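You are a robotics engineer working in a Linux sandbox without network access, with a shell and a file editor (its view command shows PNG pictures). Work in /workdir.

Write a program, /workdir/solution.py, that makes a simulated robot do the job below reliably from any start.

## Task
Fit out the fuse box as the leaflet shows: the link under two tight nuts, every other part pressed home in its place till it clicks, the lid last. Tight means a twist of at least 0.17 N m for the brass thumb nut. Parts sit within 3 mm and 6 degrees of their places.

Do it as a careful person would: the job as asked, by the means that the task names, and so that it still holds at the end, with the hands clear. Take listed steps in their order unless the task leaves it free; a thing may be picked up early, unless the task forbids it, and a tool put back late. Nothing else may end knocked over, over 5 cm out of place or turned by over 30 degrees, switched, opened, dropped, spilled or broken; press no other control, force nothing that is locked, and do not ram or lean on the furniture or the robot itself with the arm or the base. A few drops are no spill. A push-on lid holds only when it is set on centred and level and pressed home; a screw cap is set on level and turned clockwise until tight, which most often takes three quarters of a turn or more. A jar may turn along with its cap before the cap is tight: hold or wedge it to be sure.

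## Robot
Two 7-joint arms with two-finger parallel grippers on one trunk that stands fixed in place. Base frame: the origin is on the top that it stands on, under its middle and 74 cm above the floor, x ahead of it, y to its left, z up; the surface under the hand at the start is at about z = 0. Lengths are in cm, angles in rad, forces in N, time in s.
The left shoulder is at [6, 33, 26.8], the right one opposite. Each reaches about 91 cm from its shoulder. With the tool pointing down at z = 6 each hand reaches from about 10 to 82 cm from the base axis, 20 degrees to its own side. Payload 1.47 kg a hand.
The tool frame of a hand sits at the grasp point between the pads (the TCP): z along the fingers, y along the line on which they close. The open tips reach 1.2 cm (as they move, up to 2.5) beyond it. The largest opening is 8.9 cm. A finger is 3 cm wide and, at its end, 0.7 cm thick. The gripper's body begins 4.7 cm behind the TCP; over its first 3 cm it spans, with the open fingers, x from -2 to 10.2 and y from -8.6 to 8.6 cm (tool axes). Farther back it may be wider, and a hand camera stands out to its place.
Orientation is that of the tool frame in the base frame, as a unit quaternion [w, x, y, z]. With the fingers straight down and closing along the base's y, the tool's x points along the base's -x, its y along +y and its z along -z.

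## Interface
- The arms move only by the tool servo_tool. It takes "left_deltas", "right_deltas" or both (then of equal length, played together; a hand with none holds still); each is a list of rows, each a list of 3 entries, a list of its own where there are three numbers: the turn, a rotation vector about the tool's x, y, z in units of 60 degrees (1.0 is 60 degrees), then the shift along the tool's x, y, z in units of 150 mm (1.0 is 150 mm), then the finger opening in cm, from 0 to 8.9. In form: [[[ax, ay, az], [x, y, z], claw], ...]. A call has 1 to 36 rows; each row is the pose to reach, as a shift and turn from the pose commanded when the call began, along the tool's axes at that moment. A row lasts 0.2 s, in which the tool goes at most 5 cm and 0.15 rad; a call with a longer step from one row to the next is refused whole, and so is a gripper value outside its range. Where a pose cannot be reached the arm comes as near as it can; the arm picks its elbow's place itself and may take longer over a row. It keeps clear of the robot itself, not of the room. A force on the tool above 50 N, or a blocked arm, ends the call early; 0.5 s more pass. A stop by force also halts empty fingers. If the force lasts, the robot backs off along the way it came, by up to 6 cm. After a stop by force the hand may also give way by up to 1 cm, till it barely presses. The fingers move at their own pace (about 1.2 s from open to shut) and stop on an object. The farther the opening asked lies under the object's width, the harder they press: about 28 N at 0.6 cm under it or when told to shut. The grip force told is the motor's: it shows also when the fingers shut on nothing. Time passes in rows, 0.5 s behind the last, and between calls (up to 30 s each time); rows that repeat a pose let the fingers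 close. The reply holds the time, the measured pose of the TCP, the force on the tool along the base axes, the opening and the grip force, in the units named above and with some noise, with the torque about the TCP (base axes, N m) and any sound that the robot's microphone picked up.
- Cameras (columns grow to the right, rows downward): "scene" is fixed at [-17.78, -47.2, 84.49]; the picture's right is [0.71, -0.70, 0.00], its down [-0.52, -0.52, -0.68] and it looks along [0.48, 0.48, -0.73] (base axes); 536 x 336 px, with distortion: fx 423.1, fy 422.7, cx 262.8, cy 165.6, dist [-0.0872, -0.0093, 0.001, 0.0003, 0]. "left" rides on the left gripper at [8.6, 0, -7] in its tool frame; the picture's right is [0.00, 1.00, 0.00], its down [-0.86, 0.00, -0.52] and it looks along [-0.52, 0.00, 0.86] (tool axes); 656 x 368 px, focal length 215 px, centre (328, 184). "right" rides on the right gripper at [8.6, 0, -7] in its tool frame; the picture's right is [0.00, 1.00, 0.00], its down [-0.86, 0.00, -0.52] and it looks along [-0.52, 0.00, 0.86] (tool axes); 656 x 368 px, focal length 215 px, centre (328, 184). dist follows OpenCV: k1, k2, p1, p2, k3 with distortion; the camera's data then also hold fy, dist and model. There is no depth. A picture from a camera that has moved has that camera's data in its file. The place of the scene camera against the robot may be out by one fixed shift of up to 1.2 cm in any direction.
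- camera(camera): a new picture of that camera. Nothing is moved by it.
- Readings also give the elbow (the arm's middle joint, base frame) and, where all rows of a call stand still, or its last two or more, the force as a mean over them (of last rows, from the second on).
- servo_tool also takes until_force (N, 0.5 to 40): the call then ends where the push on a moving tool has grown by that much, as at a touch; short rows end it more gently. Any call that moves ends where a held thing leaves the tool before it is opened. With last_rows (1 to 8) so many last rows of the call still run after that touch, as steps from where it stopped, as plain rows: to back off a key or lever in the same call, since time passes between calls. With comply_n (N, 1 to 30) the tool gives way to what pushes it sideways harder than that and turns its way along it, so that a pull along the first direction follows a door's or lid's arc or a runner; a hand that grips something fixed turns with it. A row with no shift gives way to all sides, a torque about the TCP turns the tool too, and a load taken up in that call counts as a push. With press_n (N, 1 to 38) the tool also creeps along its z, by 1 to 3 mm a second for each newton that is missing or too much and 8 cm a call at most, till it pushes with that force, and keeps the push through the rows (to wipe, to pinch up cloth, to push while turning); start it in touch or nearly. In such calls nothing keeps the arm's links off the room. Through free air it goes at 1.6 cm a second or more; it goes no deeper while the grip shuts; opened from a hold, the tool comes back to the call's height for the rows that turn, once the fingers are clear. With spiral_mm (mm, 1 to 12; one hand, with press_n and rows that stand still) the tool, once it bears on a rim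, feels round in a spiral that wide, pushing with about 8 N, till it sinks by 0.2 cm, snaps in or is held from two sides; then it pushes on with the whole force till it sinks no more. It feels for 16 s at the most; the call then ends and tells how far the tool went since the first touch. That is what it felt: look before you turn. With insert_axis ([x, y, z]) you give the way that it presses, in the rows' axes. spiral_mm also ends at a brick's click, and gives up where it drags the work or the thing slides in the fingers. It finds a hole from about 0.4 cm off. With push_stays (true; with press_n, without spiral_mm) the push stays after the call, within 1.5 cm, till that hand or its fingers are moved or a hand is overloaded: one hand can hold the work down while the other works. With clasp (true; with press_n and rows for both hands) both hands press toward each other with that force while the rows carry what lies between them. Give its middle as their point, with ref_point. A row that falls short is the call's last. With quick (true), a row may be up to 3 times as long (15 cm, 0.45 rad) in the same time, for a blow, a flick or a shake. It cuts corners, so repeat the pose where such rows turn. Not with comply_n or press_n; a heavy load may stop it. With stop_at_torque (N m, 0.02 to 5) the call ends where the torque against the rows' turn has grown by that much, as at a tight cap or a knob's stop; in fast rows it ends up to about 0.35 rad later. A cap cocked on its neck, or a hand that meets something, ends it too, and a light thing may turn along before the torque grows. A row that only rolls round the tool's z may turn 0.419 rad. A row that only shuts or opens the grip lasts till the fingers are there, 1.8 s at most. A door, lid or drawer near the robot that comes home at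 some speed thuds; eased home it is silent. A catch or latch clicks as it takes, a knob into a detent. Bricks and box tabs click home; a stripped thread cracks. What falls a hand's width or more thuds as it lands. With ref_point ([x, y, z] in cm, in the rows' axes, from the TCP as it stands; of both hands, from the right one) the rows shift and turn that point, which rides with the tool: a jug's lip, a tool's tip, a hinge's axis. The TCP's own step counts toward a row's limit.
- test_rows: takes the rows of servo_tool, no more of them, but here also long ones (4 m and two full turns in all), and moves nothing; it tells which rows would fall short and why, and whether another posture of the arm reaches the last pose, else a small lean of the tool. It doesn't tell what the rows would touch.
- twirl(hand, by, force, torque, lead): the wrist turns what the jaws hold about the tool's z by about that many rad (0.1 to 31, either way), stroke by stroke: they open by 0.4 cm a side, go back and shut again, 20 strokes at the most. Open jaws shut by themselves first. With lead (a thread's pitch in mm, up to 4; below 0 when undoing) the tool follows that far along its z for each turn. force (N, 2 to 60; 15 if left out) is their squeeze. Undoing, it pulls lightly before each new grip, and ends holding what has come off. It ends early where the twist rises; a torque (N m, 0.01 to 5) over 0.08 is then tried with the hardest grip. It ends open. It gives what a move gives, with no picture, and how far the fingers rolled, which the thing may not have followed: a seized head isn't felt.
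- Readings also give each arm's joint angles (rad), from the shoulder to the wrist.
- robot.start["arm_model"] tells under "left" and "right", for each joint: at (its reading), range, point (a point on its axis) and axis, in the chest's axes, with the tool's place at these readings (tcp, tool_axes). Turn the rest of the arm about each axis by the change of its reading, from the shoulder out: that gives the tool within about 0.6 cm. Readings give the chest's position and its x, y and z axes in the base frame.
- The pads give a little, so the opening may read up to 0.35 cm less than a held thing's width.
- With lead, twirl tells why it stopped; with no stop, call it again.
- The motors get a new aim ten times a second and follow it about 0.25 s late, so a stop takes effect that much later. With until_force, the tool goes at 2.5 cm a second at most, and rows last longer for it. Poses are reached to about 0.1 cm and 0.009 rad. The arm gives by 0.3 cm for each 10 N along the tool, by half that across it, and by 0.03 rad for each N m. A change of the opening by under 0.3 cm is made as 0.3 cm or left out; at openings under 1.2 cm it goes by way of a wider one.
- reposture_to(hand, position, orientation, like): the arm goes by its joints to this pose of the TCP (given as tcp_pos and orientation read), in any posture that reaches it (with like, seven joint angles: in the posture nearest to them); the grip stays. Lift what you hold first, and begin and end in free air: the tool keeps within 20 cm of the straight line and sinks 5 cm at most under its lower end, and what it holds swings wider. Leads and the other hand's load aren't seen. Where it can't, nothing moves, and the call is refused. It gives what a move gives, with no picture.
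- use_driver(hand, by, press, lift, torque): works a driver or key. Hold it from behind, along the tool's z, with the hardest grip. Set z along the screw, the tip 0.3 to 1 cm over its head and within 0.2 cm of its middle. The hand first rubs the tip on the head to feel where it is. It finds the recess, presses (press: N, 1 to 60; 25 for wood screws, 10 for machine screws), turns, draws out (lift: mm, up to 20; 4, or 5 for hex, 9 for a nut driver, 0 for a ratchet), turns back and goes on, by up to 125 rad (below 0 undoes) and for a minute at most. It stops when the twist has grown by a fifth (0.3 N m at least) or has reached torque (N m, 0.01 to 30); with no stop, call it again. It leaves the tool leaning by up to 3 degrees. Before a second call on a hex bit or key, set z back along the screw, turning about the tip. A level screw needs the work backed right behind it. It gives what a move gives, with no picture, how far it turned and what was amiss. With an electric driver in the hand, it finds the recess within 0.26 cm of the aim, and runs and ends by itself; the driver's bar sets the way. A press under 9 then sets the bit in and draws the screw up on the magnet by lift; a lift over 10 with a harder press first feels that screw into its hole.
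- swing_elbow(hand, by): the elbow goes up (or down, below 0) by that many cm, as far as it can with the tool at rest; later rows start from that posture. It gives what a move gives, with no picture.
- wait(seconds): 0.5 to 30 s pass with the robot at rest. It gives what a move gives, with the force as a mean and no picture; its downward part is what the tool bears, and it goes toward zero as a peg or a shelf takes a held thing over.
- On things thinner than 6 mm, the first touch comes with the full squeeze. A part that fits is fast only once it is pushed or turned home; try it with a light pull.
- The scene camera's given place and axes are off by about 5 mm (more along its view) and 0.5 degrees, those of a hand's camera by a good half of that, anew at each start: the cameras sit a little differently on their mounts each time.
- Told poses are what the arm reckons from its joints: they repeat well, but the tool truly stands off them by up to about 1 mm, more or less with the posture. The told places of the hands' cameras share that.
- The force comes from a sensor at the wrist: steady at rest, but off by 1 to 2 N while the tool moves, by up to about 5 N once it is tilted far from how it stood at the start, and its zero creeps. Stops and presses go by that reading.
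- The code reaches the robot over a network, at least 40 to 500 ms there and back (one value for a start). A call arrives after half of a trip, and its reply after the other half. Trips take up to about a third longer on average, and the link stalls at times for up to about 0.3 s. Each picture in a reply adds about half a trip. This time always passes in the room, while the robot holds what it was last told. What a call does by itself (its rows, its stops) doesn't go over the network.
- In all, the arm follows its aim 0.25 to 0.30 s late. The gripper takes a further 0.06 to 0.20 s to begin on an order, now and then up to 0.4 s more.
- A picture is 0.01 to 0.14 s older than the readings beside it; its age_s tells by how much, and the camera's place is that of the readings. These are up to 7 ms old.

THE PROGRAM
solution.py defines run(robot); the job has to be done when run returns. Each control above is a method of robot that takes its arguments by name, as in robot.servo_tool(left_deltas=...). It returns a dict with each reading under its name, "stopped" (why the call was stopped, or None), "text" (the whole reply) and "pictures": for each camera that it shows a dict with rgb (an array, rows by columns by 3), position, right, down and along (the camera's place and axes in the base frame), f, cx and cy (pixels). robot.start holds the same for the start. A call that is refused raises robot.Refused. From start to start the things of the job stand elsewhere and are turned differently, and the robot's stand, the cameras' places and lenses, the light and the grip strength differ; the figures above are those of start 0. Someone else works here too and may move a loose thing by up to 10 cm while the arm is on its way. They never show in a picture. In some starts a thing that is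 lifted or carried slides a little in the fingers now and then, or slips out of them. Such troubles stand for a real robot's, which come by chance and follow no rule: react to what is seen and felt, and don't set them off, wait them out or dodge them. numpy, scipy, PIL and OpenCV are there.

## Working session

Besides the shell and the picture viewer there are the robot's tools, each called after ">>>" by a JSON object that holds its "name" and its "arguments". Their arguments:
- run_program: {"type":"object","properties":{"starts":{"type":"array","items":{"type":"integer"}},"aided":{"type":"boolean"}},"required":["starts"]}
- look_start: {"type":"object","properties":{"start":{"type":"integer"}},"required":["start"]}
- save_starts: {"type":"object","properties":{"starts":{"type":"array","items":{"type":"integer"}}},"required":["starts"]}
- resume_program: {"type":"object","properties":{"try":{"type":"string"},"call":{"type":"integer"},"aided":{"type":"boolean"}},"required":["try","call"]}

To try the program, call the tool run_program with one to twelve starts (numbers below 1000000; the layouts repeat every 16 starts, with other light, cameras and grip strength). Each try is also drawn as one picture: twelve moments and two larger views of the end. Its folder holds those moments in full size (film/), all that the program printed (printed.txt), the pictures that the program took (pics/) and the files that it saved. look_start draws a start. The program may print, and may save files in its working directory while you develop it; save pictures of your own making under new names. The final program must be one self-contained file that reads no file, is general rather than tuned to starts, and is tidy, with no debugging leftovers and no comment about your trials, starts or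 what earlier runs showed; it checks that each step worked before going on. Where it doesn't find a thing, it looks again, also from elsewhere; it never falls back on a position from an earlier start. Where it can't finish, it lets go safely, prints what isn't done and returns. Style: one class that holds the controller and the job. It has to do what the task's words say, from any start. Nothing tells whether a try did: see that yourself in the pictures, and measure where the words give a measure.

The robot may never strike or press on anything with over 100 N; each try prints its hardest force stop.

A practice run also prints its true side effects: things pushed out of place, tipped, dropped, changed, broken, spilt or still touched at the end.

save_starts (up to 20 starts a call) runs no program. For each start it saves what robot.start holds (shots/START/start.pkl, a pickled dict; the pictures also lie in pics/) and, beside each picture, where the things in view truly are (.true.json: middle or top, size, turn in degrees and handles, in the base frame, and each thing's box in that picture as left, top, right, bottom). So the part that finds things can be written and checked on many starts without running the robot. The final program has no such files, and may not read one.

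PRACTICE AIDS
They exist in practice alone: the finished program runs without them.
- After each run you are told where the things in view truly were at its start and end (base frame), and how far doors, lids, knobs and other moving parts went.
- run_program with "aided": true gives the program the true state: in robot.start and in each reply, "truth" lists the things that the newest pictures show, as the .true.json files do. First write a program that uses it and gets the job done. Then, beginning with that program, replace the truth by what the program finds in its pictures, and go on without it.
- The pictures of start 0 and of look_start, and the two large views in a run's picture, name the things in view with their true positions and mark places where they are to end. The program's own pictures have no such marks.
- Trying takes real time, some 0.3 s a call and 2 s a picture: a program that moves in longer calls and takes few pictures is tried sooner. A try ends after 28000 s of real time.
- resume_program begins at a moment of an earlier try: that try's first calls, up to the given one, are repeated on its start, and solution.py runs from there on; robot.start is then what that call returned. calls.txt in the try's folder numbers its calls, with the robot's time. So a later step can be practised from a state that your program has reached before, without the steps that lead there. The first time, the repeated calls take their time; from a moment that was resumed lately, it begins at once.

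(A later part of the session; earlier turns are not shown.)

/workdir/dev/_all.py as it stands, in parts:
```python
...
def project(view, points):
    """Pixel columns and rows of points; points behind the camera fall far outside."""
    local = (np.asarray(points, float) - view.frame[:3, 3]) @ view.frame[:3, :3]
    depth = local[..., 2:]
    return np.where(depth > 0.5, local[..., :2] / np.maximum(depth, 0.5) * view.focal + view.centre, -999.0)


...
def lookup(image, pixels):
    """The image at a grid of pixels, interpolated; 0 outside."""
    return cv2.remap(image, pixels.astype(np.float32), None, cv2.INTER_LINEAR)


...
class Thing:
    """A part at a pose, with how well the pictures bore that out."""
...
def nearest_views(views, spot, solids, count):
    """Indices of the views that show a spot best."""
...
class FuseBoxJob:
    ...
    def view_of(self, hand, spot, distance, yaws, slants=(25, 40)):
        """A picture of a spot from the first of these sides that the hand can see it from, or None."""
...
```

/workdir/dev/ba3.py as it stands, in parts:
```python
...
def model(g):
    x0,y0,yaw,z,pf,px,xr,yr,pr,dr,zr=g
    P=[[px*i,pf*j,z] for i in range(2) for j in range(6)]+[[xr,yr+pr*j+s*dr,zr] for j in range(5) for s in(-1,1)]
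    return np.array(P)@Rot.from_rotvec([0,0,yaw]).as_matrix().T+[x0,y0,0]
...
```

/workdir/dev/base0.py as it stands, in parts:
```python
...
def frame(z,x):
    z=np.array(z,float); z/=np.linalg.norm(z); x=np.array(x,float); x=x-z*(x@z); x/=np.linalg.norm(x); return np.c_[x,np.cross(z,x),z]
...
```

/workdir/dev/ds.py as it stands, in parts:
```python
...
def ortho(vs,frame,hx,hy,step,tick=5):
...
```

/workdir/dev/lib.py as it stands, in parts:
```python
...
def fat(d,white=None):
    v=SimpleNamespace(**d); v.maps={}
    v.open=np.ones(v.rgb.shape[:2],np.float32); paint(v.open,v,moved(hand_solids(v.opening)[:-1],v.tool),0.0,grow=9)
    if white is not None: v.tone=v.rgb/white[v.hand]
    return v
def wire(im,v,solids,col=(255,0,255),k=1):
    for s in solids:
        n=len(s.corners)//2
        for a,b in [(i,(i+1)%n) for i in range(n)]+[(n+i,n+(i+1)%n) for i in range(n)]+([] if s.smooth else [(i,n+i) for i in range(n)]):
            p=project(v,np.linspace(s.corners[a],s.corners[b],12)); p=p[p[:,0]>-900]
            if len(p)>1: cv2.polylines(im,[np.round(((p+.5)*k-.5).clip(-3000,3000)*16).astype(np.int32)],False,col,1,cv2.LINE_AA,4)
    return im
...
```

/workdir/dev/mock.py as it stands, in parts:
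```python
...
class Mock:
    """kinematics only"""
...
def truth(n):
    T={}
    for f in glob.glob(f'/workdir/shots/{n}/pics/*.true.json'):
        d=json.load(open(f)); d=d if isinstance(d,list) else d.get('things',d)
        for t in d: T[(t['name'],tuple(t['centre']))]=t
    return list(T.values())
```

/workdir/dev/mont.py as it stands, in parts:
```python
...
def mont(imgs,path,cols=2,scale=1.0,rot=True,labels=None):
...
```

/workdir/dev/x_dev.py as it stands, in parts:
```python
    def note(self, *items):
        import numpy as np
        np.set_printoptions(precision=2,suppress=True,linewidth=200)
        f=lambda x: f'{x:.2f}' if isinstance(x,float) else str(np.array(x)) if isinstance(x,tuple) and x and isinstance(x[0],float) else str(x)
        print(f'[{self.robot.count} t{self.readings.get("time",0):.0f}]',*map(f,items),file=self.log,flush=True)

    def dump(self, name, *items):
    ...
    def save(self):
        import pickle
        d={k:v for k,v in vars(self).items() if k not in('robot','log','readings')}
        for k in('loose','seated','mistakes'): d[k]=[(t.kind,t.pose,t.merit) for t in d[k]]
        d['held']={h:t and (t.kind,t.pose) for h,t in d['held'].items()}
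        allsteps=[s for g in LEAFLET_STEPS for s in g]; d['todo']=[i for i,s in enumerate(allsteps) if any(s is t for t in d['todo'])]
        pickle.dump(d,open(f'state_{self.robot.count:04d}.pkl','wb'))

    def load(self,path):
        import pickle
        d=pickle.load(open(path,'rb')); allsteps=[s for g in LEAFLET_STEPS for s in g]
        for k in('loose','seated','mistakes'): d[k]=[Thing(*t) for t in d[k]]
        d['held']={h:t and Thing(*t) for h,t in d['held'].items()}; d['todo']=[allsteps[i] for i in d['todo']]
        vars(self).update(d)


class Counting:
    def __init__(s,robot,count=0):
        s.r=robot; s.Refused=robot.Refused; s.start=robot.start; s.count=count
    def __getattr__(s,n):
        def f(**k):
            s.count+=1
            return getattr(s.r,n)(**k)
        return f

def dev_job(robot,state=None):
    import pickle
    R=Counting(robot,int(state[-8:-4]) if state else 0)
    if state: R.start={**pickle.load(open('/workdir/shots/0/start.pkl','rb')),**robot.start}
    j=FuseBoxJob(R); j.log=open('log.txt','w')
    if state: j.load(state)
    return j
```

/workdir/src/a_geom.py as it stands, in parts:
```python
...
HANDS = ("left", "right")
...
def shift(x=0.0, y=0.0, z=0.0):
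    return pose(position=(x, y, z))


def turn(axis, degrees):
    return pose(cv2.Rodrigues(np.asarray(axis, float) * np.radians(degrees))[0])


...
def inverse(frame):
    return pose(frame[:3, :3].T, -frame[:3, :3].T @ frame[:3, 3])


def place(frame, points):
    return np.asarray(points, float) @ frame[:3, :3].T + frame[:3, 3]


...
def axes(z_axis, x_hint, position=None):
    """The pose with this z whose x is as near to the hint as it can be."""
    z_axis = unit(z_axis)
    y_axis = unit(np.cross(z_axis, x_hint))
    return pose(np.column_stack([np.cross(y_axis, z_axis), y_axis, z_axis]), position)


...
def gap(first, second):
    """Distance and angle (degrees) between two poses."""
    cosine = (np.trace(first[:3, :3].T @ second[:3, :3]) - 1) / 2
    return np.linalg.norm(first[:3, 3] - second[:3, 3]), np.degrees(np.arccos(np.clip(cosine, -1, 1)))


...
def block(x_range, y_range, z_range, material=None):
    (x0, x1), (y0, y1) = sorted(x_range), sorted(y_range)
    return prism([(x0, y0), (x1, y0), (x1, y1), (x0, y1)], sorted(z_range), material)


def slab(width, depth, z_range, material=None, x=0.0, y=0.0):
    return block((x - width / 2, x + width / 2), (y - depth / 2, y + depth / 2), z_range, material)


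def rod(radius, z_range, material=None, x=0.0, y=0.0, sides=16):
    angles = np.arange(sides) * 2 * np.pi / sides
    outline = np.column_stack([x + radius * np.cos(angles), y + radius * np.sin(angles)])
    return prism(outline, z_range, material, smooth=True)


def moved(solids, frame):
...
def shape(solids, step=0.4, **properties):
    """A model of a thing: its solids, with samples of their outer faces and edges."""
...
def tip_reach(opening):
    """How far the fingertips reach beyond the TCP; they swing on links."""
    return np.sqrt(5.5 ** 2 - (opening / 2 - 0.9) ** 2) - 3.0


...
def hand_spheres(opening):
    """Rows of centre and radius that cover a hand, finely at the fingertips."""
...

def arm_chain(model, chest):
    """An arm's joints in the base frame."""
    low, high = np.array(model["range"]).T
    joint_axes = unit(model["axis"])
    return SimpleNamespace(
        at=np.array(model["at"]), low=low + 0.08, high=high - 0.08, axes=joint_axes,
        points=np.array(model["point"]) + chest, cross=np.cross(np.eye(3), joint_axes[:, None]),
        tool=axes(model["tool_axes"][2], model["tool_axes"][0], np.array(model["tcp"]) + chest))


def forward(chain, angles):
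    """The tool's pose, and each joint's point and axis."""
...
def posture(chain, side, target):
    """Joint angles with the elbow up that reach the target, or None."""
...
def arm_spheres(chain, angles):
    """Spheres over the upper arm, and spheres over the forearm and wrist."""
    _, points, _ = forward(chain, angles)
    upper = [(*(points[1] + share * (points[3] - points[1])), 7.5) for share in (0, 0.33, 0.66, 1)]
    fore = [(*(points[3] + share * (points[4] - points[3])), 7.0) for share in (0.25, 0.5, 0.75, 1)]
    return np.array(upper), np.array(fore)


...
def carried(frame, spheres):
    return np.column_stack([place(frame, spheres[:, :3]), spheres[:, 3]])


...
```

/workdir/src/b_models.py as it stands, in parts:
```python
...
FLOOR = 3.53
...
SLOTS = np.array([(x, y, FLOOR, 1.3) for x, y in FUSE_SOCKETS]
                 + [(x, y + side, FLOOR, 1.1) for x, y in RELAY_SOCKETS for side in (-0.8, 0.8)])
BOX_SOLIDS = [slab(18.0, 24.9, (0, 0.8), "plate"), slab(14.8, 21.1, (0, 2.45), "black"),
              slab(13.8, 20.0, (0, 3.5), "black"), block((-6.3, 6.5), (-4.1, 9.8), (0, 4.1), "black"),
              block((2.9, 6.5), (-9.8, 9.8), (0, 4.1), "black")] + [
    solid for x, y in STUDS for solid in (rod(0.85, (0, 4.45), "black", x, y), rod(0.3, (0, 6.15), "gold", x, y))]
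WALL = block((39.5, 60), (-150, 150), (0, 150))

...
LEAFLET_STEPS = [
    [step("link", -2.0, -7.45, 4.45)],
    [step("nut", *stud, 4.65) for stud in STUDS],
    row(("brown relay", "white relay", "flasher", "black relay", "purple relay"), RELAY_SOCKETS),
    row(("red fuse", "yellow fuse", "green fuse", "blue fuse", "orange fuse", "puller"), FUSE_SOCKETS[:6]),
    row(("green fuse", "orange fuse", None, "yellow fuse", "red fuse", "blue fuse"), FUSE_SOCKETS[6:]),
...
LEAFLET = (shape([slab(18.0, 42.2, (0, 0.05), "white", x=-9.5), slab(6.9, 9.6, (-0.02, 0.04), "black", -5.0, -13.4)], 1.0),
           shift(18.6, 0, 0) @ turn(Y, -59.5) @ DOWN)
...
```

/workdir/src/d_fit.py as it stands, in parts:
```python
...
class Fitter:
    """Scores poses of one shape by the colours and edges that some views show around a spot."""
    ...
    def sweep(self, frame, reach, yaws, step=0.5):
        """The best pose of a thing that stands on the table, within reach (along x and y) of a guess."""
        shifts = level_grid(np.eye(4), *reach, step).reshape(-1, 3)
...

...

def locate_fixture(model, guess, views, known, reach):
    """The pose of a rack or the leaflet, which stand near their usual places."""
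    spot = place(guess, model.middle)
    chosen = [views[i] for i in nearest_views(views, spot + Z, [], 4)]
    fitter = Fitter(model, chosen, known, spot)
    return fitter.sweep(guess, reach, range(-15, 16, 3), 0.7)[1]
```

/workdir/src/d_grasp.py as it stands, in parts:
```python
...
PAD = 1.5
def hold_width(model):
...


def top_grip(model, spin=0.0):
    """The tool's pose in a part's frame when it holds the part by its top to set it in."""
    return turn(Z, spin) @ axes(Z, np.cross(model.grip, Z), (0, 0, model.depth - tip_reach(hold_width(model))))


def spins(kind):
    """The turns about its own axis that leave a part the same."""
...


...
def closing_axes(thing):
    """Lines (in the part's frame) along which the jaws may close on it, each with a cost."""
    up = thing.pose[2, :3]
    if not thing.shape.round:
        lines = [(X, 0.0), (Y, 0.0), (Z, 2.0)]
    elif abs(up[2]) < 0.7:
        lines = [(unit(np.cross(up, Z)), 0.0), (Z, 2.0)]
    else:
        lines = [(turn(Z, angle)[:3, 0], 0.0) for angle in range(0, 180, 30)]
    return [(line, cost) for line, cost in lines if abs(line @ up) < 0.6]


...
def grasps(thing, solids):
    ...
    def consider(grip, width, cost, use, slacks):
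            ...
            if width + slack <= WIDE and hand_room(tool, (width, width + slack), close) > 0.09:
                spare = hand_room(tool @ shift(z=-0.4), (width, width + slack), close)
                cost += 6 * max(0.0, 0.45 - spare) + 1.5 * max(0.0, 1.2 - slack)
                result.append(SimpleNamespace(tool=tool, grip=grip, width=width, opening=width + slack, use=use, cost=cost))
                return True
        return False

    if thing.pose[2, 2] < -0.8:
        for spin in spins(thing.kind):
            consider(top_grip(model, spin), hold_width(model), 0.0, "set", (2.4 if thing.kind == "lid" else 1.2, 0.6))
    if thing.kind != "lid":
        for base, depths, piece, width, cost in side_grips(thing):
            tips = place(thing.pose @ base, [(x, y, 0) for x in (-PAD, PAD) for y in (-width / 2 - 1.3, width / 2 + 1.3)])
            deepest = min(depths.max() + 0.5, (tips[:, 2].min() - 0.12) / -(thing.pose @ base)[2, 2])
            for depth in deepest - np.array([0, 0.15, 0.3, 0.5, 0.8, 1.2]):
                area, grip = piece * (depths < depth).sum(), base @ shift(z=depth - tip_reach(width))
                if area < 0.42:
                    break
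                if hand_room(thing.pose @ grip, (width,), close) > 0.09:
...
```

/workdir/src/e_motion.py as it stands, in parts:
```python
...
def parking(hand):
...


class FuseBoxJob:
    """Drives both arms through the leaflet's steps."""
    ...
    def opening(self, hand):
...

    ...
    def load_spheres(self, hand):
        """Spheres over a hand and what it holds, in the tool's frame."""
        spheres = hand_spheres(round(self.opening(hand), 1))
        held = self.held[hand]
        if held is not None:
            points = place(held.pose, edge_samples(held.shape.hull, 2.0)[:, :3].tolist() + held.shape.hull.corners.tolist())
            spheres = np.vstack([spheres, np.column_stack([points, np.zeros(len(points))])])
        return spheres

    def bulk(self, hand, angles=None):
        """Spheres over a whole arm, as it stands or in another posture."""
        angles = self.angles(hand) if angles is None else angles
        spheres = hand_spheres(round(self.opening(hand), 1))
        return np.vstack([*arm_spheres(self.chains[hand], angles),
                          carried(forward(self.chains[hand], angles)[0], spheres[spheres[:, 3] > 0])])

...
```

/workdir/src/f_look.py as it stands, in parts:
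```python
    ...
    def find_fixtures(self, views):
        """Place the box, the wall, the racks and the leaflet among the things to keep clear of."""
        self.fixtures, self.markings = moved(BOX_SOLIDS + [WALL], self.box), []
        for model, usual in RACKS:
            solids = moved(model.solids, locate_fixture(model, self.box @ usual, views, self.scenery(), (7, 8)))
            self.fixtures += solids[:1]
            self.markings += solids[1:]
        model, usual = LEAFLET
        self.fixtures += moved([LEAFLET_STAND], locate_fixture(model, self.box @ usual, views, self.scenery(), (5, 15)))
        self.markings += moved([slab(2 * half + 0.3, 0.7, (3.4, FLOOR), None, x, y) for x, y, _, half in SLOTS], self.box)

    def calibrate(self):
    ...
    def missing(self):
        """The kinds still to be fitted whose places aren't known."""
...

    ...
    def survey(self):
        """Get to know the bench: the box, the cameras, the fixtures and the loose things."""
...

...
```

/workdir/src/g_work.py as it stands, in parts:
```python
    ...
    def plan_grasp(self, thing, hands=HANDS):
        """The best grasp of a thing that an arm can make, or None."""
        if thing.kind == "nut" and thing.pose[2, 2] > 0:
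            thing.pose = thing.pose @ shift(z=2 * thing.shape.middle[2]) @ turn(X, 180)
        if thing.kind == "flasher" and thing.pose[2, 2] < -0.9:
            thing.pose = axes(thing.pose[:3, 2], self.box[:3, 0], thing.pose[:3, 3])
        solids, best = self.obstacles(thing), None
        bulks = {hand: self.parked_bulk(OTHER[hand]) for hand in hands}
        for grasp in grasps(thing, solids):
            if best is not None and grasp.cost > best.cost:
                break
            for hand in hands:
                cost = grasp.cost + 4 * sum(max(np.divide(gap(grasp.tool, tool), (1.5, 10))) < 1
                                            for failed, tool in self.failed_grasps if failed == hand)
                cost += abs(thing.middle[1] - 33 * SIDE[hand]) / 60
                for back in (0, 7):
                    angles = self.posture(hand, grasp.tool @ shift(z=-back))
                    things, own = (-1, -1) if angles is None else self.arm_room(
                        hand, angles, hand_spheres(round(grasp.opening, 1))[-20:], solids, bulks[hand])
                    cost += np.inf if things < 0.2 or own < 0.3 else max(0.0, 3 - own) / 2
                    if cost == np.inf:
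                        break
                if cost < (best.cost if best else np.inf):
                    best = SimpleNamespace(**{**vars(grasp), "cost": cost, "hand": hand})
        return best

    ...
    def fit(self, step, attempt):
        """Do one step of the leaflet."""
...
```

```bash
cd /workdir && python3 - <<'E'
s=open('dev/x_dev.py').read()
s=s.replace('''            s.count+=1
            return getattr(s.r,n)(**k)
''','''            try: r=getattr(s.r,n)(**k)
            except s.Refused as e:
                s.job.note('REFUSED',n,str(e)[:200],k.get('hand'),k.get('position')); raise
            s.count+=1
            if 'truth' in r and n=='camera': s.truth=r['truth']
            if r.get('stopped') and 'until_force' not in k: s.job.note('STOPPED',n,r['stopped'])
            return r
''')
s=s.replace("s.count=count","s.count=count; s.truth=[]")
s=s.replace("j.log=open('log.txt','w')","""j.log=open('log.txt','w'); R.job=j
    plain=j.picture; vf=open('views.pkl','wb')
    def picture(hand):
        v=plain(hand); v.n=R.count
        pickle.dump({k:x for k,x in vars(v).items() if k not in('tone','open','maps','rgb')}|{'white':j.white[hand],'truth':R.truth},vf); vf.flush()
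        return v
    j.picture=picture""")
s=s.replace("not in('robot','log','readings')","not in('robot','log','readings','picture')")
open('dev/x_dev.py','w').write(s)
E
cat > dev/rv.py <<'E'
from ds import *
def unpickle_all(path):
    out=[]
    with open(path,'rb') as f:
        while True:
            try: out.append(pickle.load(f))
            except EOFError: return out
def rundir(r):
    return sorted(glob.glob(f'/workdir/runs/{r}*'))[0]
def views(r):
    d=rundir(r); pics=[(f,json.load(open(f))) for f in sorted(glob.glob(d+'/pics/*.json')) if 'true' not in f and '/000_' not in f and 'scene' not in f]
    out=[]; k=0
    for m in unpickle_all(d+'/views.pkl'):
        while k<len(pics) and np.abs(np.array(pics[k][1]['position'])-m['told'][:3,3]).max()>0.011: k+=1
        if k>=len(pics): break
        m['rgb']=np.ascontiguousarray(cv2.imread(pics[k][0][:-5]+'.png')[...,::-1]); m['file']=pics[k][0][:-5]+'.png'; k+=1
        v=fat(m); v.tone=v.rgb/v.white; out.append(v)
    return out
def state(r,n=None):
    fs=sorted(glob.glob(rundir(r)+'/state_*.pkl')); f=fs[-1] if n is None else [f for f in fs if int(f[-8:-4])<=n][-1]
    from mock import Mock
    j=FuseBoxJob(Mock(0)); d=pickle.load(open(f,'rb')); allsteps=[s for g in LEAFLET_STEPS for s in g]
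    for k in('loose','seated','mistakes'): d[k]=[Thing(*t) for t in d[k]]
    d['held']={h:t and Thing(*t) for h,t in d['held'].items()}; d['todo']=[allsteps[i] for i in d['todo']]
    vars(j).update(d); j.note=lambda *a: print(*a); j.dump=lambda *a:0; j.save=lambda:0
    return j
def save(name,im): cv2.imwrite(f'/workdir/v/{name}.png',np.ascontiguousarray(im[...,::-1]))
E
cat > /tmp/a.py <<'E'
from rv import *
j=state('013')
vs=[]
for f in sorted(glob.glob('runs/013_start0/pics/*.png'))[3:]:
    h='left' if 'left' in f else 'right'
    v=view_of(f,h); v.frame=j.bias[h]@v.told@j.mount[h]; v.tone=v.rgb/j.white[h]; vs.append(v)
ov=vs[14:24]
print([(v.hand,v.frame[:3,3].round()) for v in ov])
im=ortho(ov,shift(35,0,0.5),35,58,0.12,10)
g=lambda p:(round((p[1]+58)/.12),round((p[0])/.12))
for s in j.fixtures: cv2.polylines(im,[cv2.convexHull(np.array([g(p) for p in s.corners]))],True,(0,255,0),1)
for t in j.loose: cv2.circle(im,g(t.middle),16,(255,0,0),1); print(t.kind,t.middle,round(t.merit,2))
save('a',im[::-1,::-1])
E
./py /tmp/a.py
```

```text
[('right', array([ 41., -35.,  29.])), ('right', array([ 21., -35.,  29.])), ('right', array([ 41., -10.,  29.])), ('right', array([ 21., -10.,  29.])), ('right', array([12., -2., 29.])), ('left', array([41., 16., 30.])), ('left', array([21., 16., 29.])), ('left', array([12., 23., 29.])), ('left', array([41., 41., 29.])), ('left', array([21., 41., 29.]))]
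green fuse [20.536 -5.828  0.43 ] 0.35
green fuse [44.932  1.643  0.896] 0.34
red fuse [ 37.565 -31.314   0.43 ] 0.3
orange fuse [17.83   6.401  0.43 ] 0.27
yellow fuse [13.57  -3.433  0.43 ] 0.27
blue fuse [ 39.017 -17.905   0.43 ] 0.27
link [18.256 30.531  0.805] 0.26
nut [26.276 45.782  0.74 ] 0.26
nut [29.808 21.399  0.74 ] 0.24
yellow fuse [ 15.618 -12.346   0.43 ] 0.23
purple relay [50.97   4.876  1.375] 0.23
orange fuse [ 19.872 -42.095   0.43 ] 0.22
lid [43.178 38.759  3.3  ] 0.2
brown relay [ 36.951 -38.318   1.375] 0.27
puller [26.624  1.658  1.101] 0.21
flasher [ 18.312 -20.499   1.42 ] 0.17
```

View /workdir/v/a.png

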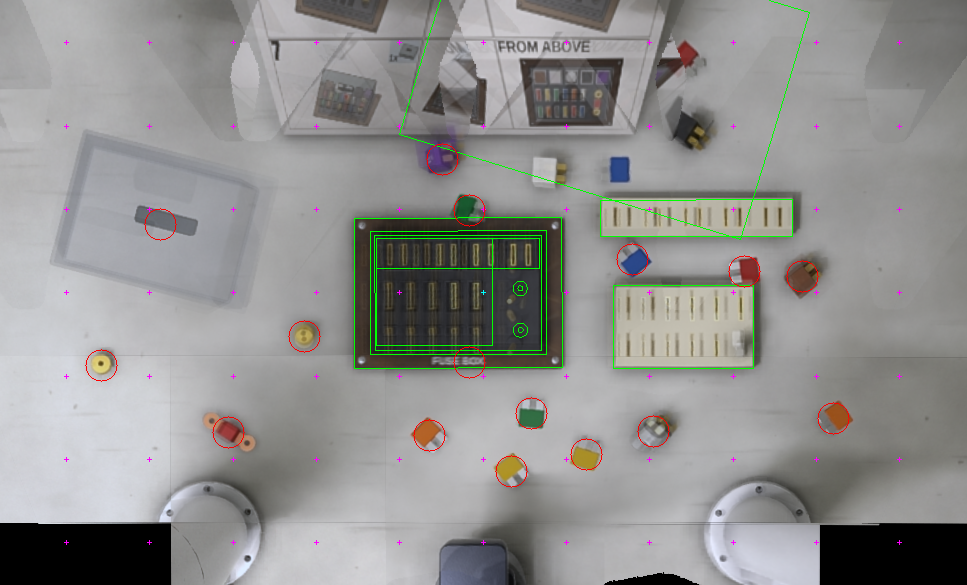

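```bash
cd /workdir && cat > /tmp/a.py <<'E'
from rv import *
from mock import truth
j=state('013')
vs=[]
for f in sorted(glob.glob('runs/013_start0/pics/*.png'))[3:]:
    h='left' if 'left' in f else 'right'
    v=view_of(f,h); v.frame=j.bias[h]@v.told@j.mount[h]; v.tone=v.rgb/j.white[h]; vs.append(v)
for n in range(16):
    T=truth(n); b=[t for t in T if t['name']=='fuse box']; l=[t for t in T if 'leaflet' in t['name']]
    print(n,[(t['centre'],t['yaw']) for t in b[:1]],[(t['centre'],t['size'],t['yaw'],t.get('tilt')) for t in l[:1]])
V=vs[2:14:2]+vs[14:24]
m,u=LEAFLET; g=j.box@u
spot=place(g,m.middle); ch=[V[i] for i in nearest_views(V,spot+Z,[],4)]
save('a',mont([wire(v.rgb.copy(),v,moved(m.solids,g)) for v in ch],2))
E
./py /tmp/a.py
```

```text
0 [] []
1 [] []
2 [] []
3 [] []
4 [] []
5 [] []
6 [] []
7 [] []
8 [] []
9 [] []
10 [] []
11 [] []
12 [] []
13 [] []
14 [] []
15 [] []Traceback (most recent call last):
  File "/tmp/a.py", line 14, in <module>
    save('a',mont([wire(v.rgb.copy(),v,moved(m.solids,g)) for v in ch],2))
             ~~~~^^^^^^^^^^^^^^^^^^^^^^^^^^^^^^^^^^^^^^^^^^^^^^^^^^^^^^^^
  File "/workdir/dev/mont.py", line 9, in mont
    h=max(i.shape[0] for i in out); w=max(i.shape[1] for i in out)
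ValueError: max() iterable argument is empty
```

View /workdir/v/a.png

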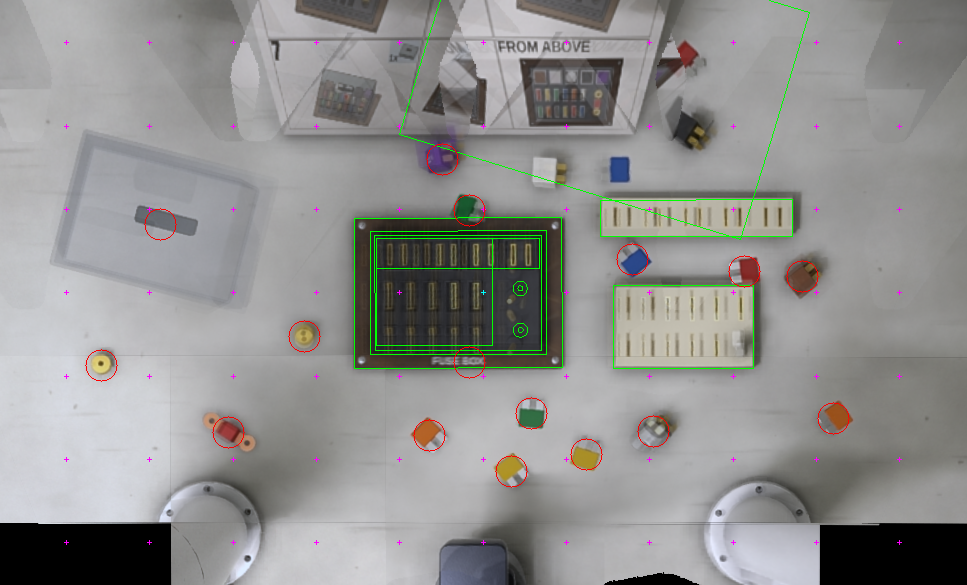

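```bash
cd /workdir && python3 - <<'E'
s=open('src/d_fit.py').read()
old=s[s.index('def locate_fixture'):]
new='''def locate_fixture(model, guess, views, known, reach):
    """The pose of a rack or the leaflet, which stand near their usual places."""
    points = place(guess, model.edges[:, :3])
    shown = [lookup(view.open, project(view, points)[None])[0] @ (1 / np.linalg.norm(points - view.frame[:3, 3], axis=1))
             for view in views]
    fitter = Fitter(model, [views[i] for i in np.argsort(shown)[-5:]], known, place(guess, model.middle))
    return fitter.sweep(guess, reach, range(-15, 16, 3), 0.7)[1]


'''
open('src/d_fit.py','w').write(s.replace(old,new))
E
cat > /tmp/a.py <<'E'
from rv import *
j=state('013')
vs=[]
for f in sorted(glob.glob('runs/013_start0/pics/*.png'))[3:]:
    h='left' if 'left' in f else 'right'
    v=view_of(f,h); v.frame=j.bias[h]@v.told@j.mount[h]; v.tone=v.rgb/j.white[h]; vs.append(v)
m,u=LEAFLET; g=j.box@u; ims=[]
for V in (vs[:2],vs[2:14:2]+vs[14:24]):
    t=time.time(); P=locate_fixture(m,g,V,j.fixtures[:-1],(5,15)); print(time.time()-t,(inverse(j.box)@P)[:3,3],gap(P,g))
    ims+=[wire(v.rgb.copy(),v,moved(m.solids,P)) for v in (V[:2] if len(V)==2 else [V[0],V[3]])]
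save('a',np.vstack([np.hstack(ims[:2]),np.hstack(ims[2:])]))
E
./py /tmp/a.py
```

```text
0.7810437679290771 [18.844  0.074  0.   ] (np.float64(0.2547232074985569), np.float64(0.34951706819179007))
1.8132352828979492 [18.723 -0.045  0.   ] (np.float64(0.13085437602829572), np.float64(0.014997457124464925))
```

View /workdir/v/a.png

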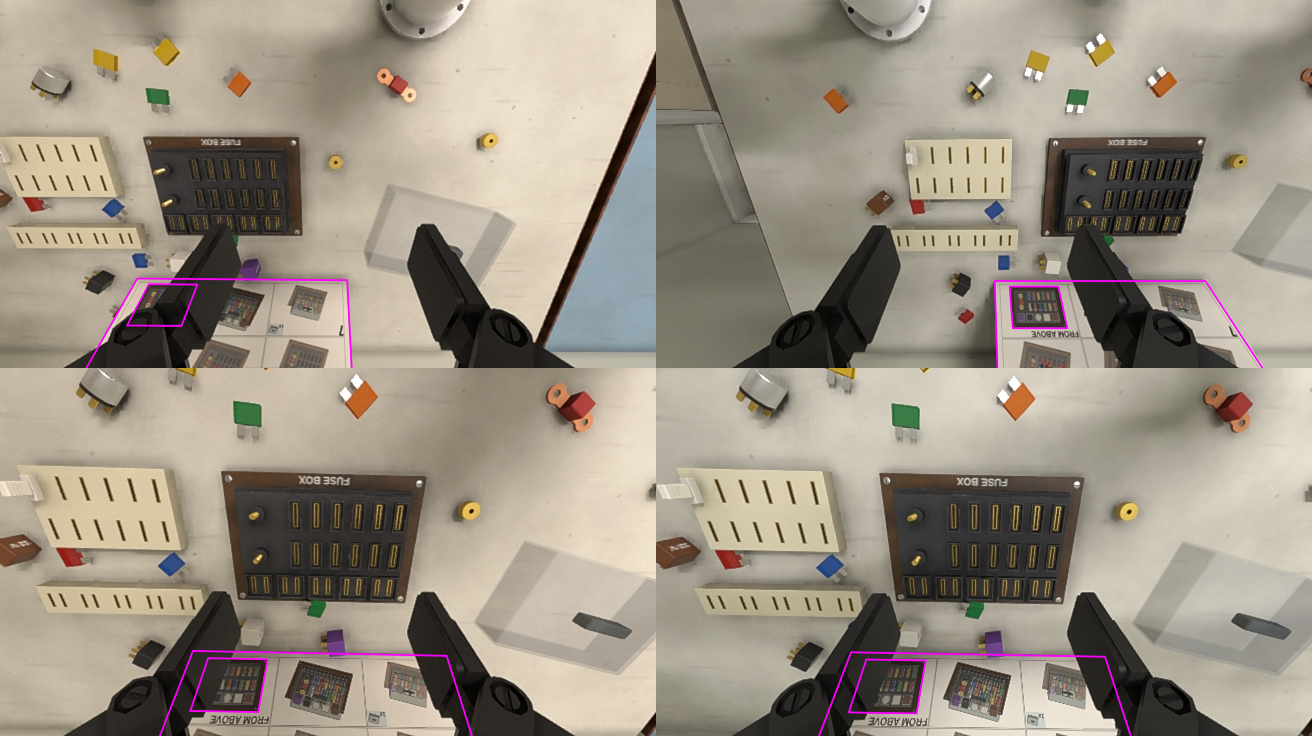

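```bash
cd /workdir && python3 - <<'E'
import re
def sub(f,a,b,n=1):
    s=open(f).read(); assert a in s,(f,a); open(f,'w').write(s.replace(a,b) if n==0 else s.replace(a,b,n))
sub('src/b_models.py','''WALL = block(''','''BOX_MARKINGS = ([slab(2 * half + 0.3, 0.7, (3.4, FLOOR), None, x, y) for x, y, _, half in SLOTS]
                + [slab(1.3, 7.0, (0.7, 0.82), None, x=-8.2)]
                + [rod(0.45, (0.7, 0.9), None, x, y) for x in (-8.1, 8.1) for y in (-11.5, 11.5)])
WALL = block(''')
sub('src/f_look.py','''self.fixtures, self.markings = moved(BOX_SOLIDS + [WALL], self.box), []''','''self.fixtures, self.markings = moved(BOX_SOLIDS + [WALL], self.box), moved(BOX_MARKINGS, self.box)''')
sub('src/f_look.py','''        self.markings += moved([slab(2 * half + 0.3, 0.7, (3.4, FLOOR), None, x, y) for x, y, _, half in SLOTS], self.box)
''','')
sub('src/d_grasp.py','''def top_grip(model, spin=0.0):
    """The tool's pose in a part's frame when it holds the part by its top to set it in."""
    return turn(Z, spin) @ axes(Z, np.cross(model.grip, Z), (0, 0, model.depth - tip_reach(hold_width(model))))
''','''def top_grip(model, spin=0.0, pitch=0.0):
    """The tool's pose in a part's frame when it holds the part by its top to set it in."""
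    along = np.cross(model.grip, Z)
    corner = -np.sign(pitch) * np.array([min(PAD, np.ptp(model.solids[0].corners @ along) / 2), PAD])
    return (turn(Z, spin) @ axes(Z, along) @ shift(corner[0], 0, model.depth) @ turn(Y, pitch)
            @ shift(-corner[1], 0, -tip_reach(hold_width(model))))
''')
sub('src/d_grasp.py','''    if not thing.shape.round:
        lines''','''    if thing.kind == "link":
        lines = [(Y, 0.0), (Z, 2.0)]
    elif not thing.shape.round:
        lines''')
sub('src/d_grasp.py','''        for spin in spins(thing.kind):
            consider(top_grip(model, spin), hold_width(model), 0.0, "set", (2.4 if thing.kind == "lid" else 1.2, 0.6))
''','''        pitches = (0, 12, -12, 24, -24) if thing.kind in ("link", "lid") else (0,)
        for spin, pitch in itertools.product(spins(thing.kind), pitches):
            consider(top_grip(model, spin, pitch), hold_width(model), abs(pitch) / 10, "set",
                     (2.4 if thing.kind == "lid" else 1.2, 0.6))
''')
sub('src/g_work.py','''hand, angles, hand_spheres(round(grasp.opening, 1))[-20:], solids, bulks[hand])''','''hand, angles, body_spheres(grasp.opening), solids, bulks[hand])''')
sub('src/a_geom.py','''def arm_chain(model, chest):''','''def body_spheres(opening):
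    """The spheres of a hand without its fingertips."""
    spheres = hand_spheres(round(opening, 1))
    return spheres[spheres[:, 3] > 0]


def arm_chain(model, chest):''')
sub('src/e_motion.py','''        spheres = hand_spheres(round(self.opening(hand), 1))
        return np.vstack([*arm_spheres(self.chains[hand], angles),
                          carried(forward(self.chains[hand], angles)[0], spheres[spheres[:, 3] > 0])])''','''        return np.vstack([*arm_spheres(self.chains[hand], angles),
                          carried(forward(self.chains[hand], angles)[0], body_spheres(self.opening(hand)))])''')
E
cat > dev/x_run.py <<'E'


def run(robot):
    j=dev_job(robot)
    j.survey(); j.save(); j.note('found',len(j.loose),j.missing())
    for step in j.todo[:3]:
        j.fit(step,0); j.save()
E
./mk dev/x_dev.py dev/x_run.py
cat > /tmp/a.py <<'E'
from rv import *
j=state('013')
for h in HANDS:
    j.robot.set(h,parking(h),j.posture(h,parking(h)))
j.readings=j.robot.r
t=[t for t in j.loose if t.kind=='link'][0]
g=j.plan_grasp(t); print(g.hand,g.use,g.cost,g.grip)
E
./py /tmp/a.py
```

```text
1715 solution.py
left set 2.944630721418883 [[ 0.914  0.     0.407 -0.696]
 [ 0.     1.     0.     0.   ]
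 [-0.407  0.     0.914 -1.694]
 [ 0.     0.     0.     1.   ]]
```

>>> {"name": "run_program", "arguments": {"starts": [0], "aided": true}}

```text
start 0: the program ran to its end; ended at 574 s after 119 calls; force stops 0; side effects: none; picture: runs/014_start0/film.png
truly, at the start (base frame, cm): copper link middle [18.3, 30.5, 0.8], turned -32.0 degrees; brass thumb nut middle [29.8, 21.4, 0.8], turned -161.0 degrees; brass thumb nut middle [26.3, 45.8, 0.8], turned -143.0 degrees; brown relay middle [36.9, -38.3, 1.4], turned -52.0 degrees; white relay middle [49.0, -8.0, 1.4], turned -95.0 degrees; round flasher middle [18.2, -20.5, 1.4], turned -172.0 degrees; black relay middle [53.7, -25.0, 1.4], turned -124.0 degrees; purple relay middle [51.0, 4.8, 1.4], turned -80.0 degrees; red fuse middle [37.5, -31.3, 0.5], turned 98.0 degrees; yellow fuse middle [15.6, -12.3, 0.5], turned -18.0 degrees; green fuse middle [20.5, -5.8, 0.5], turned -5.0 degrees; blue fuse middle [49.7, -15.7, 0.5], turned 91.0 degrees; orange fuse middle [17.8, 6.5, 0.5], turned -134.0 degrees; green fuse middle [44.9, 1.6, 1.0], turned 0.0 degrees; yellow fuse middle [13.6, -3.4, 0.5], turned -142.0 degrees; red fuse middle [62.9, -24.5, 0.5], turned -133.0 degrees
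truly, at the end (base frame, cm): copper link middle [32.8, -4.4, 5.4], turned 91.0 degrees; brass thumb nut middle [35.4, -4.4, 5.7], turned 63.0 degrees; brass thumb nut middle [30.4, -4.4, 5.7], turned 15.0 degrees; brown relay middle [36.9, -38.3, 1.4], turned -52.0 degrees; white relay middle [49.0, -8.0, 1.4], turned -95.0 degrees; round flasher middle [18.2, -20.5, 1.4], turned -172.0 degrees; black relay middle [53.7, -25.0, 1.4], turned -124.0 degrees; purple relay middle [51.0, 4.8, 1.4], turned -80.0 degrees; red fuse middle [37.5, -31.3, 0.5], turned 98.0 degrees; yellow fuse middle [15.6, -12.3, 0.5], turned -18.0 degrees; green fuse middle [20.5, -5.8, 0.5], turned -5.0 degrees; blue fuse middle [49.7, -15.7, 0.5], turned 91.0 degrees; orange fuse middle [17.8, 6.5, 0.5], turned -134.0 degrees; green fuse middle [44.9, 1.6, 1.0], turned 0.0 degrees; orange fuse middle [19.8, -42.1, 0.5], turned 125.0 degrees; yellow fuse middle [13.6, -3.4, 0.5], turned -142.0 degrees
```

```bash
cd /workdir && cat runs/014_start0/log.txt | cut -c1-900
```

```text
[51 t111] found 18 ['puller', 'red fuse']
[52 t145] REFUSED reposture_to it found no way there; nothing moved left [16.666549113559146, 31.4720931737736, 13.77783599716481]
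[52 t145] REFUSED reposture_to it found no way there; nothing moved left [17.873565753014425, 32.32358536834884, 13.77783599716481]
[52 t145] REFUSED reposture_to it found no way there; nothing moved left [16.370073709915506, 30.349889276590616, 13.77783599716481]
[56 t156] review link link 0.25 0.25 [18.31 30.5   0.81] [-0.  0. -1.]
[56 t156] grasp link left set 2.86 2.90 [18.68 31.09  3.3 ] [-0.22 -0.34 -0.91]
[59 t166] closed 1.80 [ 0.6  0.5 -0.1] 28.30
[65 t177] held link ['left'] 72.46 47.63 [0.34 0.95] [-0.08  0.04 -0.04] [-0.   -1.66  0.  ]
[66 t180] lower 5 2.17 [ 0.  -0.3  0.3] None None
[67 t184] lower 5 0.10 [ 0.  -0.1  1.1] None stopped in row 13 (left hand): the force on the tool changed by as much as was asked; the commanded pose now lies on the row's line, as far along as the tool got
[75 t198] review nut nut 0.24 0.28 [29.82 21.44  0.74] [ 0. -0. -1.]
[75 t198] grasp nut left set 0.19 3.40 [29.82 21.44  3.06] [ 0. -0. -1.]
[79 t208] closed 2.28 [0.  0.  0.1] 28.10
[84 t215] held nut ['left'] 28.77 21.80 [0.3  0.96] [-0.35 -0.03  0.39] [-0.   -3.41  0.  ]
[85 t218] lower 5 1.99 [ 0.1  0.  -0.6] None None
[86 t220] lower 4 1.39 [-0.2  0.6  0.1] None stopped in row 6 (left hand): the force on the tool changed by as much as was asked; the commanded pose now lies on the row's line, as far along as the tool got
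[87 t262] twirl 1.29 time: 261.9
left_tcp_pos: [35.36, -4.4, 9.09]
left_orientation: [-0.001, 0.238, 0.971, -0.001]
left_wrist_force: [0.1, -0.2, -0.1]
left_mean force: [0.06, -0.07, -0.11]
left_moment: [0.04, 0.01, 0.01]
left_gripper_width: 3.48
left_gripper_force: 0.0
left_joint angles: [0.262, 0.274, 0.656, 2.192, -0.243, 0.745, -2.541]
left_elbow: [16.71, 26.79, 53.91]
right_tcp_pos: [24.03, -59.96, 28.0]
right_orientation: [0.0, 0.94, -0.341, 0.0]
right_wrist_force: [0.2, 0.0, 0.0]
right_mean force: [0.05, -0.01, 0.02]
right_moment: [0.0, 0.02, 0.02]
right_gripper_width: 8.88
right_gripper_force: 0.1
right_joint angles: [-0.988, -0.527, 0.005, 2.379, 0.003, 1.29, -0.288]
right_elbow: [0.4, -24.5, 54.81]
chest position: [-0.0, 0.01, 26.81]
chest axes: [[1.0, 0.0, 0.0], [0.0, 1.0, 0.0], [0.0, 0.0, 1.0]]
fingers rolled: 12.008
strokes: 5
[88 t313] twirl 1.10 time: 312.7
left_tcp_pos: [35.38, -4.44, 8.9]
left_orientation: [-0.002, -0.04, 0.999, 0.007]
left_wrist_force: [0.2, 0.1, 0.1]
left_mean force: [0.14, 0.08, 0.0]
left_moment: [-0.01, 0.02, 0.01]
left_gripper_width: 3.48
left_gripper_force: 0.0
left_joint angles: [0.175, 0.312, 0.752, 2.176, -0.314, 0.77, -1.929]
left_elbow: [17.81, 27.31, 53.5]
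right_tcp_pos: [24.04, -59.96, 28.0]
right_orientation: [0.0, 0.94, -0.341, 0.0]
right_wrist_force: [0.0, 0.1, 0.1]
right_mean force: [-0.02, 0.08, 0.07]
right_moment: [-0.02, -0.01, 0.01]
right_gripper_width: 8.88
right_gripper_force: 0.1
right_joint angles: [-0.988, -0.527, 0.005, 2.379, 0.003, 1.29, -0.288]
right_elbow: [0.4, -24.5, 54.81]
chest position: [-0.0, 0.01, 26.81]
chest axes: [[1.0, 0.0, 0.0], [0.0, 1.0, 0.0], [0.0, 0.0, 1.0]]
fingers rolled: 12.008
strokes: 5
[89 t313] STOPPED twirl the grip shut on nothing
[89 t369] twirl 1.14 time: 369.4
left_tcp_pos: [35.43, -4.49, 8.94]
left_orientation: [-0.003, 0.841, -0.541, -0.006]
left_wrist_force: [0.4, 0.0, 0.5]
left_mean force: [-0.17, 0.3, 2.21]
left_moment: [0.01, 0.0, 0.01]
left_gripper_width: 0.0
left_gripper_force: 22.7
left_joint angles: [0.415, 0.262, 0.501, 2.18, -0.187, 0.752, -0.103]
left_elbow: [15.99, 25.79, 53.91]
right_tcp_pos: [24.04, -59.96, 28.0]
right_orientation: [0.0, 0.94, -0.341, 0.0]
right_wrist_force: [0.2, 0.1, -0.1]
right_mean force: [0.06, 0.09, 0.12]
right_moment: [-0.02, 0.01, 0.01]
right_gripper_width: 8.88
right_gripper_force: 0.0
right_joint angles: [-0.986, -0.527, 0.005, 2.379, 0.003, 1.29, -0.288]
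right_elbow: [0.4, -24.5, 54.81]
chest position: [-0.0, 0.01, 26.81]
chest axes: [[1.0, 0.0, 0.0], [0.0, 1.0, 0.0], [0.0, 0.0, 1.0]]
fingers rolled: 10.647
strokes: 4
stopped: the grip shut on nothing
[90 t369] STOPPED twirl the jaws are shut, and hold nothing
[90 t372] twirl 1.14 time: 371.9
left_tcp_pos: [35.43, -4.49, 8.94]
left_orientation: [-0.003, 0.841, -0.542, -0.006]
left_wrist_force: [-0.1, -0.1, 0.3]
left_mean force: [0.08, 0.21, 0.35]
left_moment: [0.04, -0.01, 0.0]
left_gripper_width: 0.0
left_gripper_force: 22.6
left_joint angles: [0.415, 0.262, 0.501, 2.18, -0.187, 0.752, -0.103]
left_elbow: [15.99, 25.79, 53.91]
right_tcp_pos: [24.03, -59.96, 28.0]
right_orientation: [0.0, 0.94, -0.341, 0.0]
right_wrist_force: [-0.1, 0.1, 0.2]
right_mean force: [0.09, 0.09, 0.13]
right_moment: [-0.02, -0.03, 0.01]
right_gripper_width: 8.88
right_gripper_force: 0.0
right_joint angles: [-0.986, -0.527, 0.003, 2.379, 0.003, 1.29, -0.288]
right_elbow: [0.4, -24.5, 54.81]
chest position: [-0.0, 0.01, 26.81]
chest axes: [[1.0, 0.0, 0.0], [0.0, 1.0, 0.0], [0.0, 0.0, 1.0]]
fingers rolled: 0.0
strokes: 0
stopped: the jaws are shut, and hold nothing
[98 t386] review nut nut 0.16 0.24 [26.3  45.76  0.74] [ 0. -0. -1.]
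[98 t386] grasp nut left set 0.21 3.40 [26.3  45.76  3.06] [ 0. -0. -1.]
[102 t396] closed 2.20 [0.  0.1 0. ] 27.70
[108 t407] held nut ['left'] 19.47 15.96 [0.3 0.7] [-0.38 -0.03  0.39] [-0.   -4.72 -0.  ]
[109 t409] lower 5 1.99 [ 0.1 -0.1 -0.2] None None
[110 t411] lower 4 1.44 [-0.3  0.3  0.3] None stopped in row 5 (left hand): the force on the tool changed by as much as was asked; the commanded pose now lies on the row's line, as far along as the tool got
[111 t453] twirl 1.19 time: 452.7
left_tcp_pos: [30.38, -4.42, 8.93]
left_orientation: [-0.002, 0.243, 0.97, 0.005]
left_wrist_force: [0.1, -0.1, 0.0]
left_mean force: [0.02, -0.04, 0.08]
left_moment: [0.02, 0.01, 0.01]
left_gripper_width: 3.4
left_gripper_force: 0.1
left_joint angles: [0.41, 0.175, 0.588, 2.299, -0.154, 0.712, -2.524]
left_elbow: [13.49, 26.59, 54.91]
right_tcp_pos: [24.03, -59.96, 28.0]
right_orientation: [0.0, 0.94, -0.341, 0.0]
right_wrist_force: [0.0, -0.1, 0.0]
right_mean force: [-0.05, -0.12, 0.04]
right_moment: [0.02, 0.0, 0.01]
right_gripper_width: 8.88
right_gripper_force: 0.0
right_joint angles: [-0.986, -0.527, 0.003, 2.379, 0.002, 1.29, -0.288]
right_elbow: [0.4, -24.5, 54.81]
chest position: [-0.0, 0.01, 26.81]
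chest axes: [[1.0, 0.0, 0.0], [0.0, 1.0, 0.0], [0.0, 0.0, 1.0]]
fingers rolled: 12.008
strokes: 5
[112 t503] twirl 1.03 time: 502.6
left_tcp_pos: [30.35, -4.44, 8.77]
left_orientation: [0.004, -0.036, 0.999, 0.008]
left_wrist_force: [0.1, 0.0, 0.0]
left_mean force: [0.09, 0.16, 0.01]
left_moment: [0.0, 0.0, 0.01]
left_gripper_width: 3.32
left_gripper_force: 0.1
left_joint angles: [0.367, 0.185, 0.635, 2.3, -0.19, 0.71, -1.929]
left_elbow: [13.8, 26.7, 54.79]
right_tcp_pos: [24.03, -59.96, 28.0]
right_orientation: [0.0, 0.94, -0.341, 0.0]
right_wrist_force: [0.0, -0.1, 0.3]
right_mean force: [-0.01, -0.28, 0.1]
right_moment: [0.02, -0.01, 0.0]
right_gripper_width: 8.88
right_gripper_force: 0.2
right_joint angles: [-0.986, -0.527, 0.003, 2.379, 0.002, 1.29, -0.288]
right_elbow: [0.4, -24.5, 54.81]
chest position: [-0.0, 0.01, 26.81]
chest axes: [[1.0, 0.0, 0.0], [0.0, 1.0, 0.0], [0.0, 0.0, 1.0]]
fingers rolled: 12.008
strokes: 5
[113 t555] twirl 0.98 time: 554.7
left_tcp_pos: [30.38, -4.44, 8.72]
left_orientation: [0.006, -0.308, 0.951, 0.006]
left_wrist_force: [0.1, 0.1, 0.0]
left_mean force: [0.16, 0.09, 0.27]
left_moment: [0.0, 0.0, 0.0]
left_gripper_width: 3.4
left_gripper_force: 0.1
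left_joint angles: [0.164, 0.225, 0.841, 2.295, -0.278, 0.723, -1.312]
left_elbow: [15.2, 27.51, 54.59]
right_tcp_pos: [24.04, -59.96, 28.0]
right_orientation: [0.0, 0.94, -0.341, 0.0]
right_wrist_force: [0.0, -0.2, 0.0]
right_mean force: [-0.07, -0.24, 0.08]
right_moment: [0.04, 0.0, 0.0]
right_gripper_width: 8.88
right_gripper_force: 0.1
right_joint angles: [-0.984, -0.527, 0.003, 2.379, 0.002, 1.29, -0.286]
right_elbow: [0.4, -24.5, 54.81]
chest position: [-0.0, 0.01, 26.81]
chest axes: [[1.0, 0.0, 0.0], [0.0, 1.0, 0.0], [0.0, 0.0, 1.0]]
fingers rolled: 12.008
strokes: 5
[114 t555] STOPPED twirl the grip shut on nothing
[114 t570] twirl 1.19 time: 570.3
left_tcp_pos: [30.43, -4.5, 8.93]
left_orientation: [0.005, -0.118, 0.993, 0.004]
left_wrist_force: [0.1, 0.9, 1.2]
left_moment: [-0.02, 0.01, 0.01]
left_gripper_width: 0.0
left_gripper_force: 23.0
left_joint angles: [0.101, 0.234, 0.904, 2.299, -0.298, 0.723, -1.686]
left_elbow: [15.5, 27.89, 54.6]
right_tcp_pos: [24.03, -59.96, 28.0]
right_orientation: [0.0, 0.94, -0.341, 0.0]
right_wrist_force: [0.0, -0.2, 0.0]
right_moment: [0.03, -0.01, 0.0]
right_gripper_width: 8.88
right_gripper_force: 0.1
right_joint angles: [-0.984, -0.527, 0.003, 2.379, 0.002, 1.29, -0.286]
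right_elbow: [0.4, -24.5, 54.81]
chest position: [-0.0, 0.01, 26.81]
chest axes: [[1.0, 0.0, 0.0], [0.0, 1.0, 0.0], [0.0, 0.0, 1.0]]
fingers rolled: 0.367
strokes: 1
stopped: the grip shut on nothing
```

```bash
cd /workdir && ls runs/014_start0/film; cat > /tmp/a.py <<'E'
from rv import *
V=views('014'); print([(v.n,v.hand) for v in V][-10:])
ims=[v.rgb[100:368,168:488] for v in V[-8:] if v.n in (65,84,108)]
ims=[cv2.resize(i,None,fx=1.4,fy=1.4,interpolation=cv2.INTER_CUBIC) for i in ims]
save('a',np.hstack(ims))
for v in V[-8:]:
    print(v.n,[(t['name'],t['centre'],t.get('tilt')) for t in v.truth if 'nut' in t['name'] or 'link' in t['name']])
E
./py /tmp/a.py
```

```text
00_0s.png
01_20s.png
02_36s.png
03_56s.png
04_82s.png
05_111s.png
06_156s.png
07_185s.png
08_220s.png
09_369s.png
10_453s.png
11_574s.png
[(51, 'left'), (54, 'left'), (56, 'left'), (65, 'left'), (73, 'left'), (75, 'left'), (84, 'left'), (96, 'left'), (98, 'left'), (108, 'left')]
56 [('copper link', [18.3, 30.5, 0.8], 0), ('brass thumb nut', [29.8, 21.4, 0.8], 0), ('brass thumb nut', [26.3, 45.8, 0.8], 0)]
65 [('copper link', [32.9, -4.5, 8.8], 1), ('brass thumb nut', [29.8, 21.4, 0.8], 0), ('brass thumb nut', [26.3, 45.8, 0.8], 0)]
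73 [('copper link', [32.9, -4.5, 5.4], 0), ('brass thumb nut', [29.8, 21.4, 0.8], 0), ('brass thumb nut', [26.3, 45.8, 0.8], 0)]
75 [('copper link', [32.9, -4.5, 5.4], 0), ('brass thumb nut', [29.8, 21.4, 0.8], 0), ('brass thumb nut', [26.3, 45.8, 0.8], 0)]
84 [('copper link', [32.9, -4.5, 5.4], 0), ('brass thumb nut', [35.5, -4.5, 8.7], 0), ('brass thumb nut', [26.3, 45.8, 0.8], 0)]
96 [('copper link', [32.9, -4.5, 5.4], 0), ('brass thumb nut', [35.4, -4.4, 5.7], 0), ('brass thumb nut', [26.3, 45.8, 0.8], 0)]
98 [('copper link', [32.9, -4.5, 5.4], 0), ('brass thumb nut', [35.4, -4.4, 5.7], 0), ('brass thumb nut', [26.3, 45.8, 0.8], 0)]
108 [('copper link', [32.9, -4.5, 5.4], 0), ('brass thumb nut', [35.4, -4.4, 5.7], 0), ('brass thumb nut', [30.5, -4.5, 8.6], 1)]
```

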